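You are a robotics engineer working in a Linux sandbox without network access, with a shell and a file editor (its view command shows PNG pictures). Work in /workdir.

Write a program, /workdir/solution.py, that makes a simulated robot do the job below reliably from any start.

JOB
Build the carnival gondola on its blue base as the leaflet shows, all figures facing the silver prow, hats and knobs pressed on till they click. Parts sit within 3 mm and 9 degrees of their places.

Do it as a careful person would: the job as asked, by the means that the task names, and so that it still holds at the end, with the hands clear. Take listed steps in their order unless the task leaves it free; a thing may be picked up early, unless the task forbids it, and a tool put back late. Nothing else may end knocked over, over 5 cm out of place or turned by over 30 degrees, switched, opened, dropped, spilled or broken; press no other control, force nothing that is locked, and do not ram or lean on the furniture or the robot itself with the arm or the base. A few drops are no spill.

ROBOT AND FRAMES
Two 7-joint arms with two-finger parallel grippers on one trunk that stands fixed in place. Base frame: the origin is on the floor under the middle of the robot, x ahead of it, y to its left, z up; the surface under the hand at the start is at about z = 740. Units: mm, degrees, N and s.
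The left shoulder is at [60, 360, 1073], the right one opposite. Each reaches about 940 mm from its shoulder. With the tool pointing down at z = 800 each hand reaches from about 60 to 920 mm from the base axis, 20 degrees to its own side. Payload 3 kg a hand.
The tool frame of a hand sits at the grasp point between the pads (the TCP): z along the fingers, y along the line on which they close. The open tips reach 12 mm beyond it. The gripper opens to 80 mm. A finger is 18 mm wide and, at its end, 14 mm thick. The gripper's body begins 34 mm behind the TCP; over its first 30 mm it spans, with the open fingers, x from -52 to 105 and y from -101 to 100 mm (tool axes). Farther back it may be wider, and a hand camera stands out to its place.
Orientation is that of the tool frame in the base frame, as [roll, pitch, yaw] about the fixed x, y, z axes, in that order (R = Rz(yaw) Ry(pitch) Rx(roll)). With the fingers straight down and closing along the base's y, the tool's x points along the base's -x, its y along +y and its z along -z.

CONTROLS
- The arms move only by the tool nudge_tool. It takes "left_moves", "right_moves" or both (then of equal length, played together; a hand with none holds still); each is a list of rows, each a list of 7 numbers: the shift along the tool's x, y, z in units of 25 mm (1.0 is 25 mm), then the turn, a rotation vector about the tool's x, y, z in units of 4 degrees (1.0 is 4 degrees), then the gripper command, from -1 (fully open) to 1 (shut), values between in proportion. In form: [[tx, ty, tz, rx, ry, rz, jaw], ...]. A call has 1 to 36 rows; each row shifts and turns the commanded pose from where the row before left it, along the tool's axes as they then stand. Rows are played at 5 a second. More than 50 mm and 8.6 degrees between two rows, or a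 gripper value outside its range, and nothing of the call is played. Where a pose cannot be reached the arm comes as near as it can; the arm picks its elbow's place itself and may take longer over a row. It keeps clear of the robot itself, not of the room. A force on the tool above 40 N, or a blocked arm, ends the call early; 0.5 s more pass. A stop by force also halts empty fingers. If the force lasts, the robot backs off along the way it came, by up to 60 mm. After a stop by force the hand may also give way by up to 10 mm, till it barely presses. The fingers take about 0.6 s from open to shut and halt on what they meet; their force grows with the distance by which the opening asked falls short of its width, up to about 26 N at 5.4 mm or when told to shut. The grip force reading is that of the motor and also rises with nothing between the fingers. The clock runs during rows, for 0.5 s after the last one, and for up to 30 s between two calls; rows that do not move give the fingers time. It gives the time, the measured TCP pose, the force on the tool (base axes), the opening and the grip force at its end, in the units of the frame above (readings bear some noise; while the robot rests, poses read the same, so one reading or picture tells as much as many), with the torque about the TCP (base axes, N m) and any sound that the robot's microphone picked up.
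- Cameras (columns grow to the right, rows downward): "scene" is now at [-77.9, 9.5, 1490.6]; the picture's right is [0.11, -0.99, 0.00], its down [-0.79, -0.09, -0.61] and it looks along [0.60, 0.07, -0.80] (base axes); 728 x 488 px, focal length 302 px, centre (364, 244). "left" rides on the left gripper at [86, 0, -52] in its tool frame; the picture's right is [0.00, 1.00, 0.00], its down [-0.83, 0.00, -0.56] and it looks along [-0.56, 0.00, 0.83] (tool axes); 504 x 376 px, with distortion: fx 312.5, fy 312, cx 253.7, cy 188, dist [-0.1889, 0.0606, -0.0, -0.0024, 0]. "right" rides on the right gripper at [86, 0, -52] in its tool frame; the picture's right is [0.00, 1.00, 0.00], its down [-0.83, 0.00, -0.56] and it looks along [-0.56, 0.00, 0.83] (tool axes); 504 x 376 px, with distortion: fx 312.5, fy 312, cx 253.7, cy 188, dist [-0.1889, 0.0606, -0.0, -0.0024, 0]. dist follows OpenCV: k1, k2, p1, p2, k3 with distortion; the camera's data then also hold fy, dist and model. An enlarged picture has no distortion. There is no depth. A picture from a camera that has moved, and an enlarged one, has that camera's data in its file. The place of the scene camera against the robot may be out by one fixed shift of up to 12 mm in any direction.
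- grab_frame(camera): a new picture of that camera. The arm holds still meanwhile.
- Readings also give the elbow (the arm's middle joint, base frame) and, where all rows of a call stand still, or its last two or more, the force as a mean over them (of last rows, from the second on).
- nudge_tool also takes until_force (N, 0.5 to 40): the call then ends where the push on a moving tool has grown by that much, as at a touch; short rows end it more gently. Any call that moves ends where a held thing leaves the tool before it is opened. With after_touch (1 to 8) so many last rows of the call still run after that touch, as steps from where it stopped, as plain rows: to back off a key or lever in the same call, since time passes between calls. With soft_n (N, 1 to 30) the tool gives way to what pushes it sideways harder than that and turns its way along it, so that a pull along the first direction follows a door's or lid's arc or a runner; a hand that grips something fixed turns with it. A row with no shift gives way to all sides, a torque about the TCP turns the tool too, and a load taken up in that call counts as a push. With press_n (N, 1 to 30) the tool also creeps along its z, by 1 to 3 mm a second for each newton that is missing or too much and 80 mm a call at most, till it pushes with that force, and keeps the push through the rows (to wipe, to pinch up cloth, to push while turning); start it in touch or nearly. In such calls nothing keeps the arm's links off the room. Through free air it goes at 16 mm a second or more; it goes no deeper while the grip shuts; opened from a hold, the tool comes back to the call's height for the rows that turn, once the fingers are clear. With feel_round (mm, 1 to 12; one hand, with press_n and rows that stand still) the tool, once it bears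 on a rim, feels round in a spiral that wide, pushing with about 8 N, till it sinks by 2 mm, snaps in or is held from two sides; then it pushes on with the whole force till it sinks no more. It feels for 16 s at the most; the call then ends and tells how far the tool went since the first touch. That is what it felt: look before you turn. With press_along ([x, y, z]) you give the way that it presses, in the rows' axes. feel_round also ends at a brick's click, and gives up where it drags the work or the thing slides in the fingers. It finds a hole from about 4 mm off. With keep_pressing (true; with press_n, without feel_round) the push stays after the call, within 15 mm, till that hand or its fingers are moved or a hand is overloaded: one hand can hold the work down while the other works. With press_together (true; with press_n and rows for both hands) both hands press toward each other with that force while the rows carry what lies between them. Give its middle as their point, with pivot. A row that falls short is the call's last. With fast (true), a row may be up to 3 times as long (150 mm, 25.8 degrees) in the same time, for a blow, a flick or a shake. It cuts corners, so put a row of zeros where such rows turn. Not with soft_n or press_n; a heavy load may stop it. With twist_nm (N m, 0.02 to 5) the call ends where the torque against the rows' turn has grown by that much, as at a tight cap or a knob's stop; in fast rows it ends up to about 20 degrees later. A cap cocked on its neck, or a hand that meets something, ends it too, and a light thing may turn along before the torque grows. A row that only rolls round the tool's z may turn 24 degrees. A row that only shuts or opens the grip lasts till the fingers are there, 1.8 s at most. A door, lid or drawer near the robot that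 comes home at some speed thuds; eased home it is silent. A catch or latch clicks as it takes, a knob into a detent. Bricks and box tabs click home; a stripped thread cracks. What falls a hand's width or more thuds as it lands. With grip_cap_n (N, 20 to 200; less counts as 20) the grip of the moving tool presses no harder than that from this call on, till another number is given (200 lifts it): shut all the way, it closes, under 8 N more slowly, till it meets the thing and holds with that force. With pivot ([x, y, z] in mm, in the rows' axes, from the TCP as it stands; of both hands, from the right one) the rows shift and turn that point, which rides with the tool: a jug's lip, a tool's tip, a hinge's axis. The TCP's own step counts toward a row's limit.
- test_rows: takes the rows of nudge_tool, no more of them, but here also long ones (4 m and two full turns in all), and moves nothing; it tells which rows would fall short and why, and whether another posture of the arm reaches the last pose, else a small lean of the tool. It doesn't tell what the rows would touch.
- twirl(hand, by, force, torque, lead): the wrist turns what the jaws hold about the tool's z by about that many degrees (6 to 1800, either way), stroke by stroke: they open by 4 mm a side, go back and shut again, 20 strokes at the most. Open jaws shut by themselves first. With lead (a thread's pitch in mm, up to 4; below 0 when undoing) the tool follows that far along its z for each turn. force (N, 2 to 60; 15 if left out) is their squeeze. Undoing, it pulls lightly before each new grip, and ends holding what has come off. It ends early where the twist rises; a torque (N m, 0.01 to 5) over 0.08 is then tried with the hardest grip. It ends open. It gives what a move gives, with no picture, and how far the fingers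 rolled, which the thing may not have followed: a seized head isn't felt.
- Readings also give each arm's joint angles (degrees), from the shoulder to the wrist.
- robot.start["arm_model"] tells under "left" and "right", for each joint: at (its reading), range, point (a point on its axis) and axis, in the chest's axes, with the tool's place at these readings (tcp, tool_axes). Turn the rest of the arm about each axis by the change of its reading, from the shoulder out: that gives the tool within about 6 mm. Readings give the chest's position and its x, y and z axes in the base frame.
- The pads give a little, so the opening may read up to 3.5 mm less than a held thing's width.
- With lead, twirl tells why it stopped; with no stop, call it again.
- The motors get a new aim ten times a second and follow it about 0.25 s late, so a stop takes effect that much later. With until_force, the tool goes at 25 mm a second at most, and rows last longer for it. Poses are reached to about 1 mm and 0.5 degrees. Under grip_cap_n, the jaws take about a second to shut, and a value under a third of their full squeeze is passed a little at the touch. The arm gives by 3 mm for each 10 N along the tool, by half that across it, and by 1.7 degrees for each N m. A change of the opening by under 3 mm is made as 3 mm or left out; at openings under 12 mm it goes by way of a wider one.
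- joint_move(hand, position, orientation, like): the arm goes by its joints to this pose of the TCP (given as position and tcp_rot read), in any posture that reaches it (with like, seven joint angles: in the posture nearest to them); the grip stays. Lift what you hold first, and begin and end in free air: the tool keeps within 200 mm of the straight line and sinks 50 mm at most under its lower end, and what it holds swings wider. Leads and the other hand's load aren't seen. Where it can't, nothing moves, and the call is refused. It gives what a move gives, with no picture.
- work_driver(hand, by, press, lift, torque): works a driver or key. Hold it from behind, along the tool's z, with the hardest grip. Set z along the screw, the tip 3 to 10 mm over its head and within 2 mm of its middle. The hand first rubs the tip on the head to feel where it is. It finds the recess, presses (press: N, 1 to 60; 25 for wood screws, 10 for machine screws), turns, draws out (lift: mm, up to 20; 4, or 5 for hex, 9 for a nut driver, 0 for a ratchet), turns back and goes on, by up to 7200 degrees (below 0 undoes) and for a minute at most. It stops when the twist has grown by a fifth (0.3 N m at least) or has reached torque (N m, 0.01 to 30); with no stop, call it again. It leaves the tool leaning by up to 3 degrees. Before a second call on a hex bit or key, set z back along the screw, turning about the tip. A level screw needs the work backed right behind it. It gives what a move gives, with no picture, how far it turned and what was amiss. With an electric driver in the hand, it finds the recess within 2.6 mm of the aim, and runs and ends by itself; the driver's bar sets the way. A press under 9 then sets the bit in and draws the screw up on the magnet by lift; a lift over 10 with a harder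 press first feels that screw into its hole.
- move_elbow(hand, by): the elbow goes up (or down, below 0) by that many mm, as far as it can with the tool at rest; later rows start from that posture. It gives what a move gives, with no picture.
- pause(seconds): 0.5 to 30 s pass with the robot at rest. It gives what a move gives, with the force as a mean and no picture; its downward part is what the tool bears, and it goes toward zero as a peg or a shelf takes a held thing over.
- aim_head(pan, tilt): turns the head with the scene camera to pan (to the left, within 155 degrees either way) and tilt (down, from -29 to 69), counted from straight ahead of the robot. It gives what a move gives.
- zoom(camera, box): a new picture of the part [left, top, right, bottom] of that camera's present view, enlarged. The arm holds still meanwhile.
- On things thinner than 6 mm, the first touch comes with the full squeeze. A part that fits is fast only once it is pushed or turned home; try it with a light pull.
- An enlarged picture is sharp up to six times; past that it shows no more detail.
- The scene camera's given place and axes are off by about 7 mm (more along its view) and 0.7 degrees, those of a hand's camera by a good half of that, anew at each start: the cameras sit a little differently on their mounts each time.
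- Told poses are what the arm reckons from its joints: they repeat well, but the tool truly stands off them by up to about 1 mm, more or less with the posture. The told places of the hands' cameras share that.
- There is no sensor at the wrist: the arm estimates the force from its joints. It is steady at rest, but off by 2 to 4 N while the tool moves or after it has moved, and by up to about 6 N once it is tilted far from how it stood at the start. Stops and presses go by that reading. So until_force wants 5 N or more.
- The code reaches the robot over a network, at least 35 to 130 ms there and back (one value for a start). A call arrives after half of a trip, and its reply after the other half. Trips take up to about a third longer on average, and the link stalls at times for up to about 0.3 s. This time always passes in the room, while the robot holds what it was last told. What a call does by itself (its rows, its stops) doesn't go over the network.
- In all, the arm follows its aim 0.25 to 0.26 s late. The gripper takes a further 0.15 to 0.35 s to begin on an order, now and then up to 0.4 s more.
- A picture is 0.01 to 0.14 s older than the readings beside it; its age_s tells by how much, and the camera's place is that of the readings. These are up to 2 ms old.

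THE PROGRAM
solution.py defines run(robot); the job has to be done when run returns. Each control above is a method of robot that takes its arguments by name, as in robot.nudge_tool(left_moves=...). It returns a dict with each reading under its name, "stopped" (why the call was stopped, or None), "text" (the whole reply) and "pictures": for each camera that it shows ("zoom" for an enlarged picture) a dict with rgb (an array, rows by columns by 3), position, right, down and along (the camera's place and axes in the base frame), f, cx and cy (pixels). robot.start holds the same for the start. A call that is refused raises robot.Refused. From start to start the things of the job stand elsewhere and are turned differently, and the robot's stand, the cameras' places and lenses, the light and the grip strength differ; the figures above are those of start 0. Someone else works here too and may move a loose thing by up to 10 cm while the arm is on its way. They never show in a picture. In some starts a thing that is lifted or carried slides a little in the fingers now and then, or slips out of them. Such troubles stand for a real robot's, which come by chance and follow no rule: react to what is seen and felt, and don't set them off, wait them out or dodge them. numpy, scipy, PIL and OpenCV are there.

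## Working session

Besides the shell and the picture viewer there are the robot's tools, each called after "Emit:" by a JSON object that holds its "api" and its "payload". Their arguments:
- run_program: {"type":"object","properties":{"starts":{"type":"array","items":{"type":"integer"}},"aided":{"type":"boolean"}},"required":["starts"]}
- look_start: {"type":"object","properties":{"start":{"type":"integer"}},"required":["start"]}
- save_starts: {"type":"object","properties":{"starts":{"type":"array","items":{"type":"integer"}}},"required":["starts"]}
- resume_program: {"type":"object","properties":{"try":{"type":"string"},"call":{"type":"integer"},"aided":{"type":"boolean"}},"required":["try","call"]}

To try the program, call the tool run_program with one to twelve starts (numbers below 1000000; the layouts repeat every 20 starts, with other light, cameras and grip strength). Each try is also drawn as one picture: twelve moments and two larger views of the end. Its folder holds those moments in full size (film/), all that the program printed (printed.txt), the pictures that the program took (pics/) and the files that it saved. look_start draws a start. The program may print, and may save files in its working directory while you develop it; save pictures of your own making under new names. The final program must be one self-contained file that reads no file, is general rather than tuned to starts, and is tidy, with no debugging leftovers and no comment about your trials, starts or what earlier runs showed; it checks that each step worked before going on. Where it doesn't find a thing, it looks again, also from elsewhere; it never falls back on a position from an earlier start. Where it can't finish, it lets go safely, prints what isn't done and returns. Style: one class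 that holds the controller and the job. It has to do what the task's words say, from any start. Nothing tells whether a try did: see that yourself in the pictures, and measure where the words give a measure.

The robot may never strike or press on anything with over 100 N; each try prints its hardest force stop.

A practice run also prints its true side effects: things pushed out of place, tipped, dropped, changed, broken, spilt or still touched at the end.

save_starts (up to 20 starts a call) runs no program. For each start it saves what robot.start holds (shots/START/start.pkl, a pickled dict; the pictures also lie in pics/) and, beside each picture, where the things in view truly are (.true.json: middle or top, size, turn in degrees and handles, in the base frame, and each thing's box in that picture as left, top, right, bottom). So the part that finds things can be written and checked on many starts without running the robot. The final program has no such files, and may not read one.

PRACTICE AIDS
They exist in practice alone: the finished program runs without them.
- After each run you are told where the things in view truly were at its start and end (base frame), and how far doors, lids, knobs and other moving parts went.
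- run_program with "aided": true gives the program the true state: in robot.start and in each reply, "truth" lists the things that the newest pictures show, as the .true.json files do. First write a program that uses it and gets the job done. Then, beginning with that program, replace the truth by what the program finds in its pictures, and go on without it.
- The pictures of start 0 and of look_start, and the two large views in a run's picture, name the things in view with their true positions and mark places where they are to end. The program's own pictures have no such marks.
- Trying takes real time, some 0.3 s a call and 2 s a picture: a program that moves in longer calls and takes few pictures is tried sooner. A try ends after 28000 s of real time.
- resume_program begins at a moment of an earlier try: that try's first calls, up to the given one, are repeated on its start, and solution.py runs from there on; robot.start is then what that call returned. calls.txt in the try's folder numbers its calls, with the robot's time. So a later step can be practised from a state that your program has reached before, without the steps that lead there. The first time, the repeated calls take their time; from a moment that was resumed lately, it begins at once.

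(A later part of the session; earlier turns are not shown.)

```bash
cd /workdir && ls -la && ls src dev && cat build.sh && wc -l src/*
```

```text
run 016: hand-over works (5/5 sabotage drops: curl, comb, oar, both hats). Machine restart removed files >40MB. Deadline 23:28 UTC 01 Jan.
run 017 (10 unaided, 55 min): 7 ok; fails 46 (pole caught by gripper at knob), 52, 55 (comb comes out after release; arms meet with far park)
run 026: 8/10; 116: lantern holder really at x=311 not 300 -> finger pushed board 7mm; park/travel recursion; 119: no clear way (IK from default seed). Plan: fix holder, follow_base, repeats>=2 inf
[ctx8] holder fixed, follow/park, check_base, feel_in (experiment run 027: BIASED in dev/cases.py; 'belief' sabotage)
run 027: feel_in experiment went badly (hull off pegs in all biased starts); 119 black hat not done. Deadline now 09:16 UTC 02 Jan
feel_round REJECTED (tips hull off pegs). TODO: parent check in insert, riders, re-seat hull, black hat between base and leaflet (027_start119) no grip
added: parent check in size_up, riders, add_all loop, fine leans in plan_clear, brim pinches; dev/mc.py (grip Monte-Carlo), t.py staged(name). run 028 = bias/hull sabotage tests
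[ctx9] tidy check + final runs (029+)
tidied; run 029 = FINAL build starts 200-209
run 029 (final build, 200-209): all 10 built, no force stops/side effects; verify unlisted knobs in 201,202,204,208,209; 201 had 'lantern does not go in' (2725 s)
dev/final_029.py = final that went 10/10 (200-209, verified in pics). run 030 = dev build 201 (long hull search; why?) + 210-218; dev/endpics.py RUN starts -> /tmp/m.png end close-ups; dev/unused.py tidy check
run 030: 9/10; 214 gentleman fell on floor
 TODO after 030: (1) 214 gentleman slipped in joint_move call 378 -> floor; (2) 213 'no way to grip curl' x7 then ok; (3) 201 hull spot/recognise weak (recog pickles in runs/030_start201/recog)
total 176
drwxr-xr-x  10 agent agent   4096 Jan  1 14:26 .
drwxr-xr-x  22 root  root    4096 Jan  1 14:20 ..
-rwxr-xr-x   1 agent agent    310 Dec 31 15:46 build.sh
drwxr-xr-x   3 agent agent   4096 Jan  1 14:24 data
drwxr-xr-x   3 agent agent   4096 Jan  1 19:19 dev
-rw-r--r--   1 agent agent    705 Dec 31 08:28 mont.py
drwxr-xr-x   2 agent agent   4096 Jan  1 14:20 pics
drwxr-xr-x 131 agent agent   4096 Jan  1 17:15 runs
drwxr-xr-x  22 agent agent   4096 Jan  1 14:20 shots
-rw-r--r--   1 agent agent 121200 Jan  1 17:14 solution.py
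drwxr-xr-x   2 agent agent   4096 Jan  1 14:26 src
drwxr-xr-x   2 agent agent   4096 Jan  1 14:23 src_017
drwxr-xr-x   3 agent agent   4096 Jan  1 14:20 start0
dev:
ba.py
cal.pkl
cases.py
cl.py
collect.py
ed.py
endpics.py
ev.sh
ev_any.py
ev_flip.py
ev_head.py
ev_plan.py
ev_re2.py
ev_rec.py
ev_route.py
ev_sur.py
exp0.py
exp1.py
final_029.py
fit_hull_finger.py
fit_parts.py
heads
headview.py
ins.py
jm.py
lg.sh
main.py
mc.py
mem.py
poses.pkl
rec.py
rp.py
show_rec.py
slips.py
snap119.pkl
sum.sh
t.py
unused.py

src:
1_geom.py
2_models.py
3_vision.py
3b_search.py
4_arm.py
6_job.py
#!/bin/sh
# build.sh            : final build (lines ending in #D are dropped)
# build.sh dev/..py   : dev build
cd /workdir
if [ $# = 0 ]; then cat src/*.py | grep -v '#D$' > solution.py; else cat src/*.py "$@" > solution.py; fi
python -c "import ast;ast.parse(open('solution.py').read())"; wc -l solution.py
   196 src/1_geom.py
   221 src/2_models.py
   202 src/3_vision.py
   370 src/3b_search.py
   225 src/4_arm.py
  1019 src/6_job.py
  2233 total
```

```bash
cd /workdir && ./build.sh && diff solution.py dev/final_029.py; python dev/unused.py; awk 'length>120' solution.py; cat src/3b_search.py
```

```text
2212 solution.py
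969,972c969
<     ranked = seek(views, part, poses, grid(1 / density_for(part), *reaches), density_for(part))
<     found = fitted(views, part, ranked, 3)
<     if best(found)[0] < CLEARLY:
<         found += fitted(views, part, [(score, pose) for score, pose in ranked[3:] if pose[2, 2] > 0.99], 3)
---
>     found = fitted(views, part, seek(views, part, poses, grid(1 / density_for(part), *reaches), density_for(part)), 3)
stored only ['patch_pose']
undefined []
[(2091, '            print("Trouble:", trouble)'), (2125, '        print("Not in place: " + ", ".join(missing) if missing else "The gondola is built.")')]
# ------------------------------------------------------------------------------------------ search

# The least and the most hue (degrees), saturation and value that each paint shows.
PAINTS = {
    "black": ((-180, 0.00, 0), (180, 0.30, 58)), "white": ((-180, 0.00, 80), (180, 0.22, 255)),
    "gold": ((32, 0.62, 60), (50, 1.00, 255)), "silver": ((-180, 0.00, 70), (180, 0.42, 255)),
    "red": ((-6, 0.55, 35), (10, 1.00, 255)), "bluish": ((-145, 0.30, 35), (-125, 1.00, 255)),
    "pink": ((-26, 0.48, 50), (-10, 0.75, 255)), "purple": ((-105, 0.38, 25), (-70, 0.85, 255)),
    "skin": ((20, 0.22, 90), (38, 0.45, 255)), "hair": ((0, 0.20, 20), (32, 0.55, 68)),
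    "straw": ((39, 0.36, 90), (52, 0.58, 255)), "oak": ((28, 0.53, 50), (37, 0.75, 255)),
    "water": ((-164, 0.45, 50), (-148, 0.90, 255)), "reddish": ((-6, 0.25, 35), (10, 1.00, 255)),
    "bare": ((-180, 0.00, 45), (180, 0.38, 255)),
}
STRIPES = {"red stripes": "reddish", "blue stripes": "bluish"}
TABLE = 740.0  # about the height of the table
ATTITUDES = np.array([frame(rotation) for rotation in Rotation.random(4000, 0).as_matrix()])
STAND = leeway(0.9, 0.1)  # how far a hand's camera may stand off its told place
CLEARLY, FAIRLY, FAINTLY = 0.8, 0.6, 0.42  # grades of likeness


def paint_map(rgb, paint):
    """How well each pixel goes with a paint, from 0 to 1."""
    if paint in STRIPES:
        return np.maximum(paint_map(rgb, STRIPES[paint]), 0.7 * paint_map(rgb, "white"))
    colours = cv2.cvtColor(rgb.astype(np.float32), cv2.COLOR_RGB2HSV)
    colours[..., 0] = (colours[..., 0] + 180) % 360 - 180
    colours -= colours.clip(*np.float32(PAINTS[paint]))
    return np.exp(-(colours ** 2 @ np.float32([6, 0.09, 18]) ** -2))


def paint_share(colours, paint):
    """How well colours go with a paint. Stripes have to show both their colours."""
    both = (STRIPES[paint], "white") if paint in STRIPES else ()
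    return min([paint_map(colours, paint).mean()] + [5 * paint_map(colours, one).mean() for one in both])


def paints_of(body):
    return sorted(set(body.mesh.paints) & {*PAINTS, *STRIPES})


def paint_spots(view, body, count):
    """Pixels where the view should show the body's paints, and these paints."""
    shape, eye = body.mesh, view.camera[:3, 3]
    faces, spots = shape.skin_faces[:4 * count], shape.skin[:4 * count]
    facing = (shape.normals[faces] * unit(apply(inv(body.pose), eye) - spots)).sum(1) > 0.35
    keep = np.flatnonzero(facing & np.isin(shape.paints[faces], [*PAINTS, *STRIPES]))[:count]
    points = apply(body.pose, spots[keep])
    seen = in_picture(view, project(view, points)) & ~hidden(eye, points, scene_with(view.scene, body), 0.2)
    return project(view, points[seen]), shape.paints[faces[keep[seen]]]


def shrunk(view, middle, radius, density):
    """The part of a view round a point, with no more than so many pixels for each mm."""
    factor = min(1.0, density / scale_at(view, middle))
    corners = project(view, middle + radius * np.array(list(itertools.product((-1, 1), repeat=3))))
    low = corners.min(0).clip(0, view.size - 12 / factor).clip(0).astype(int)
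    high = np.maximum(corners.max(0), low + 12 / factor).astype(int)
    rgb = cv2.resize(view.rgb[low[1]:high[1], low[0]:high[0]], None, fx=factor, fy=factor, interpolation=cv2.INTER_AREA)
    eye = view.camera[:3, 3]
    near = [body for body in view.scene if body.pose is not None and np.linalg.norm(
        np.cross(middle_of(body) - eye, unit(middle - eye))) < body.mesh.radius + radius]
    return make_view(rgb, view.camera, view.f * factor, (view.centre - low + 0.5) * factor - 0.5, near)


def edge_maps(view):
    """How clear an edge there is at or beside each pixel, for eight directions."""
    tones, grain = tones_and_grain(view.packed)
    across, down = cv2.Sobel(tones, -1, 1, 0, scale=1 / 8), cv2.Sobel(tones, -1, 0, 1, scale=1 / 8)
    xx, xy, yy = (np.einsum("ijk,ijk->ij", a, b) for a, b in ((across, across), (across, down), (down, down)))
    del across, down
    for double in np.arange(8, dtype=np.float32) * np.pi / 4:
        excess = (xx - yy) * np.cos(double) + 2 * xy * np.sin(double)
        strength = np.sqrt(np.abs(xx + yy + excess) / 2) - np.sqrt(np.abs(xx + yy - excess) / 2)
        strength = np.maximum(strength - 0.5 * grain, 0)
        yield strength / (strength + 0.04 * (tones[..., 0] + 24))


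def best(scored):
    return max(scored, key=lambda entry: entry[0])


def grid(step, *reaches):
    """Offsets along the three axes, up to the reaches either way."""
    steps = [step * np.arange(-(reach // step), reach // step + 1) for reach in reaches]
    return np.stack(np.meshgrid(*steps), -1).reshape(-1, 3)


def density_for(body):
    """The pixels for each mm at which a body is searched for."""
    return max(20 / body.mesh.radius, 0.9 if body.mesh.radius < 100 else 0.35)


def seek(views, body, poses, offsets, density):
    """Shifts each pose by the offset with which the body best matches the views. Returns (score, pose), best first."""
    middles = np.array([apply(pose, body.mesh.middle) for pose in poses])
    middle = middles.mean(0)
    radius = body.mesh.radius + np.abs(middles - middle).max() + np.abs(offsets).max()
    paints = paints_of(body)
    scores = np.zeros((len(poses), len(offsets)), np.float32)
    for view in views:
        view = shrunk(view, middle, radius, density)
        layers = np.array([*edge_maps(view), *(paint_map(view.rgb, paint) for paint in paints)], np.float32)
        moves = (project(view, middle + offsets) - project(view, middle)).round().astype(int)
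        border = np.abs(moves).max()
        layers = np.pad(layers, [(0, 0), (border, border), (border, border)])
        strides = [1, layers.shape[2]]
        moves, move_of = np.unique(moves @ strides, return_inverse=True)

        def response(pixels, layer):
            cells = (pixels.round().astype(int) + border) @ strides + layer * layers[0].size
            return layers.take(cells[:, None] + moves).sum(0) / (len(cells) + 6)

        for k, pose in enumerate(poses):
            _, pixels, normals = outline(view, body_at(body, pose), 110)
            edges = response(pixels, np.round(np.arctan2(normals[:, 1], normals[:, 0]) * 8 / np.pi).astype(int) % 8)
            pixels, names = paint_spots(view, body_at(body, pose), 70)
            scores[k] += np.sqrt(edges * response(pixels, 8 + np.searchsorted(paints, names)))[move_of]
    tops = scores.max(1) / len(views)
    return [(tops[k], shift(*offsets[scores[k].argmax()]) @ poses[k]) for k in np.argsort(-tops)]


def edge_match(view, body):
    """The share of the body's edges that the view shows where they should be."""
    points, pixels, normals = outline(view, body, 500)
    if not len(points):
        return 0.0
    tolerance = max(1.0, 0.3 * np.median(scale_at(view, points)))
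    offsets, clear = nearest_edges(view, pixels, normals, 1.5 * tolerance)
    return (clear * np.exp(-(offsets / tolerance) ** 2)).sum() / (len(points) + 10)


def colours_seen(view, body):
    """The colours that a view shows on a body, and the paints that the body has there."""
    pixels, names = paint_spots(view, body, 200)
    return view.rgb[tuple(pixels.round().astype(int).T[::-1])], names


def paint_match(view, body):
    """How well the view shows each of the body's paints where it should be."""
    colours, names = colours_seen(view, body)
    matches = [(0.01 + paint_share(colours[None, names == paint], paint)) ** np.mean(names == paint)
               for paint in set(names)]
    return np.prod(matches) * len(names) / (len(names) + 4)


def bareness(views, body):
    """How free of stripes a pole's foot is, which tells it from the top. It is 0.7 where no such foot is seen."""
    feet = [colours[None, names == "bare"] for colours, names in (colours_seen(view, body) for view in views)]
    return np.hstack([[0.7] * 4] + [paint_map(foot, "bare")[0] for foot in feet if foot.size]).mean()


def likeness(views, part, pose):
    """How well the views show a body where it is thought to be; 1 is what is usual for it."""
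    body = body_at(part, pose)
    return np.mean([edge_match(view, body) * paint_match(view, body) ** 0.4 for view in views]) / part.usual


def broadside(body, eye):
    """How large a body looks to an eye: 1 from its broadest side, little for a plate edge on."""
    spread = np.cov(body.mesh.skin[:200].T)
    sight = unit(apply(inv(body.pose), eye) - body.mesh.middle)
    return np.sqrt(np.linalg.eigvalsh(spread)[0] * sight @ np.linalg.solve(spread, sight))


def distinct(directions, degrees, symmetry):
    """Thins out directions in the frame of a part that looks the same after so many turns about z."""
    turns = np.array([turn(z=360 * k / symmetry)[:3, :3] for k in range(symmetry)])
    kept, taken = [], np.zeros((0, 3))
    for direction in directions:
        if np.all(taken @ direction < np.cos(np.radians(degrees))):
            kept.append(direction)
            taken = np.r_[taken, turns @ direction]
    return kept


def resting_sides(part):
    """The directions in a part that can point down while it lies on a table."""
    hull, weight = ConvexHull(part.mesh.corners), part.mesh.skin.mean(0)
    normals, heights = hull.equations[:, :3], -hull.equations @ np.r_[weight, 1]
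    feet = np.c_[weight + normals * heights[:, None], np.ones(len(heights))]
    stable = np.flatnonzero((feet @ hull.equations.T).max(1) < 0.05)
    return distinct([-UP, *normals[stable[np.argsort(heights[stable])]]], 50, part.symmetry)


def resting_poses(part, middle, side):
    """Poses about a middle with one side down, turned about the vertical in steps of a few pixels."""
    step = np.degrees(4.5 / (part.mesh.radius * density_for(part)))
    laid = frame(Rotation.align_vectors([-UP], [side])[0].as_matrix()) @ shift(*-part.mesh.middle)
    ways = np.arange(0, 360 / part.symmetry if abs(side[2]) > 0.999 else 360, step)
    return [shift(*middle) @ turn(z=way) @ laid for way in ways]


def spins(part, pose):
    """The poses in which a part looks the same."""
    return [pose @ turn(z=360 * k / part.symmetry) for k in range(part.symmetry)]


def offset_from(part, pose, goal):
    """How far a part's pose is from a goal, in mm at its middle and in degrees."""
    middle = shift(*part.mesh.middle * ([1, 1, 1] if part.symmetry == 1 else UP))
    mm, degrees = min((gap(same @ middle, goal @ middle) for same in spins(part, pose)), key=lambda pair: pair[1])
    return mm, angle(pose[:3, 2], goal[:3, 2]) if part.symmetry == ROUND else degrees


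def differing(part, ranked, count, degrees):
    """The first few of the ranked poses that lie some way apart or are turned by so much from each other."""
    kept = []
    for _, pose in ranked:
        if len(kept) == count:
            break
        if all(np.any(np.greater(offset_from(part, pose, other), (5, degrees))) for other in kept):
            kept.append(pose)
    return kept


def fitted(views, part, ranked, count):
    """Fits the first few of the ranked poses that differ. Returns (likeness, pose) for each."""
    found = []
    for pose in differing(part, ranked, count, 22):
        guess, own = body_at(part, pose), [copy.copy(view) for view in views]
        stands = [([view], STAND) for view in own if len(own) > 1]
        fit(own, [(guess, leeway(4, 12))], stands, reaches=np.geomspace(2.5 / density_for(part), 0.25, 9))
        found.append((likeness(own, part, guess.pose), guess.pose))
    return found


def telling(views, part, pose):
    """Whether a match would mean something. Seen edge on, a part goes with any straight line."""
    return max(broadside(body_at(part, pose), view.camera[:3, 3]) for view in views) > 0.35


def seek_any_way(views, part, middle, reaches):
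    """Ranks poses of a part that may lean in any way: the best of many attitudes are varied in ever finer steps."""
    density, centre = density_for(part), shift(*part.mesh.middle)

    def ranking(poses, step, reach, finer):
        poses = [pose for pose in poses if telling(views, part, pose)]
        return seek(views, part, poses, grid(step / density, *np.minimum(reaches, reach / density)), finer * density)

    count = 600 + int(2 * part.mesh.radius ** 2 / part.symmetry)
    ranked = ranking(shift(*middle) @ ATTITUDES[:count] @ inv(centre), 1.15, np.inf, 1.15)
    for count, degrees, finer in ((40, 8, 1.3), (12, 4, 1.6)):
        turns = [centre @ turn(*vector) @ inv(centre) for vector in degrees * grid(1, 1, 1, 1)]
        poses = [pose @ more for pose in differing(part, ranked, count, 2 * degrees) for more in turns]
        ranked = ranking(poses, 1 / finer, 3.1 / finer, finer)
    return ranked


def above_ground(part, pose, ground):
    """The share of a part that is not sunk in a relief; what plugs into a hole does not count."""
    points = apply(pose, part.mesh.skin[part.mesh.skin[:, 2] >= part.depth * (part.name in HOLDERS)])
    return np.mean(points[:, 2] > height_at(ground, points) - 1.8)


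def landed(part, pose, ground):
    """The pose set right on a relief, if it is so near to it that the part must rest there."""
    depth = sunk(ground, [pose], np.r_[part.mesh.corners, part.mesh.skin])[0]
    return shift(z=depth * (abs(depth) < 4)) @ pose


def spun(views, part, pose):
    """Likenesses and poses for the turns of a part about its own axis that go best with the views."""
    if part.symmetry == ROUND:
        return []
    fine, poses = density_for(part), [pose @ turn(z=way) for way in range(0, 360 // part.symmetry, 6)]
    return fitted(views, part, seek(views, part, poses, grid(0.6 / fine, *[0.7 / fine] * 3), 2 * fine), 3)


def end_over_end(part, pose):
    middle = shift(*part.mesh.middle)
    return pose @ middle @ turn(x=180) @ inv(middle)


def encloses(body, point):
    """Whether a point lies well inside a body that has no large hollows."""
    return (ConvexHull(apply(body.pose, body.mesh.corners)).equations @ np.r_[point, 1]).max() < -3


def recognise(views, part, reach, ground):
    """The likeness and the pose of a part that is within reach of where it is thought to be, however it lies."""
    middle, fine = middle_of(part), density_for(part)
    coarse = [shrunk(view, middle, part.mesh.radius + reach, fine) for view in views]
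    found = []

    def keep(scored):
        """Of poses that match alike, the one that explains more edges is worth more."""
        for score, pose in scored:
            score *= above_ground(part, pose, ground) ** 3
            edges = sum(len(outline(view, body_at(part, pose), 2000)[0]) for view in coarse)
            found.append((score * edges ** 0.4 * bareness(views, body_at(part, pose)) ** 2, score, pose))

    def try_out(poses, count):
        keep(fitted(views, part, seek(views, part, poses, grid(1.2 / fine, reach, reach, reach), fine), count))

    try_out([part.pose], 1)
    for side in resting_sides(part):
        try_out(resting_poses(part, middle, side), 2)
        if best(found)[1] > CLEARLY + 0.1:
            break
    if best(found)[1] < CLEARLY:
        keep(fitted(views, part, seek_any_way(views, part, middle, [reach] * 3), 4))
    try_out([end_over_end(part, best(found)[2])], 1)
    keep(spun(views, part, best(found)[2]))
    _, score, pose = best(found)
    return score, landed(part, pose, ground)


def silhouette(view, *bodies):
    mask = np.zeros(view.size[::-1], np.uint8)
    for body in bodies:
        triangles = apply(body.pose, body.mesh.corners)[body.mesh.faces]
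        ahead = apply(inv(view.camera), triangles)[..., 2].min(1) > 30
        for triangle in project(view, triangles[ahead]):
            cv2.fillConvexPoly(mask, triangle.round().astype(np.int32), 1)
    return mask


def sightings(view, part, free, ground):
    """The places round which the free pixels of a view have most of a part's paints and of edges."""
    names, amounts = np.unique(part.mesh.paints[part.mesh.skin_faces], return_counts=True)
    blur = 0.3 * part.mesh.radius * scale_at(view, on_level(view, view.size / 2, TABLE))

    def share(layer):
        return cv2.GaussianBlur(np.float32(layer * free), (0, 0), blur)

    signs = share(functools.reduce(np.maximum, edge_maps(view)) ** 2)
    for name, amount in zip(names, amounts / amounts.sum()):
        if name in paints_of(part):
            signs *= (0.02 + share(paint_map(view.rgb, STRIPES.get(name, name)))) ** amount
    for _ in range(5):
        _, strength, _, pixel = cv2.minMaxLoc(signs)
        cv2.circle(signs, pixel, int(3.5 * blur), 0, -1)
        if strength > 0.002:
            place = on_level(view, pixel, TABLE + 25)
            yield apply(grounded(view, place + circle(6, -10), ground), place)


def grounded(view, points, ground):
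    """The shift along the line of sight after which the points rest on a relief."""
    moves = np.arange(-90, 80)[:, None] * unit(points.mean(0) - view.camera[:3, 3])
    clouds = points + moves[:, None]
    return shift(*moves[np.argmax(np.mean(clouds[..., 2] < height_at(ground, clouds) + 1, 1) > 0.15)])


def resting_at(view, part, place, ground, leaning):
    """The likeness and the pose of a part that lies, or maybe leans, about where a view shows a place."""
    views, reaches = [Record(**{**vars(view), "scene": []})], (4 + 0.45 * part.mesh.radius) * (1 - UP)
    poses = [pose for side in resting_sides(part) for pose in resting_poses(part, place, side)
             if telling(views, part, pose)]
    ranked = seek(views, part, poses, grid(1 / density_for(part), *reaches), density_for(part))
    found = fitted(views, part, ranked, 3)
    if best(found)[0] < CLEARLY:
        found += fitted(views, part, [(score, pose) for score, pose in ranked[3:] if pose[2, 2] > 0.99], 3)
    if leaning and best(found)[0] < CLEARLY:
        found += fitted(views, part, seek_any_way(views, part, place, reaches), 4)
    score, pose = best((score * telling(views, part, pose), pose) for score, pose in found)
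    return score, grounded(view, apply(pose, part.mesh.skin[:200]), ground) @ pose


def blue_slab(view):
    """The pose of the blue patch that is most like the base in size, but for a half turn."""
    mask = cv2.morphologyEx(np.uint8(paint_map(view.rgb, "water") > 0.4), cv2.MORPH_CLOSE, np.ones((3, 3)))
    slabs = [cv2.minAreaRect(on_level(view, pixels[:, 0], TABLE + 27)[:, :2].astype(np.float32))
             for pixels in cv2.findContours(mask, cv2.RETR_EXTERNAL, cv2.CHAIN_APPROX_SIMPLE)[0]]
    slabs = [(abs(max(size) - 350) + abs(min(size) - 130), *centre, way + 90 * (size[0] < size[1]))
             for centre, size, way in slabs]
    misfit, x, y, way = min(slabs, default=(np.inf, 0, 0, 0))
    return shift(x, y, TABLE + 27) @ turn(z=way) if misfit < 70 else None
```

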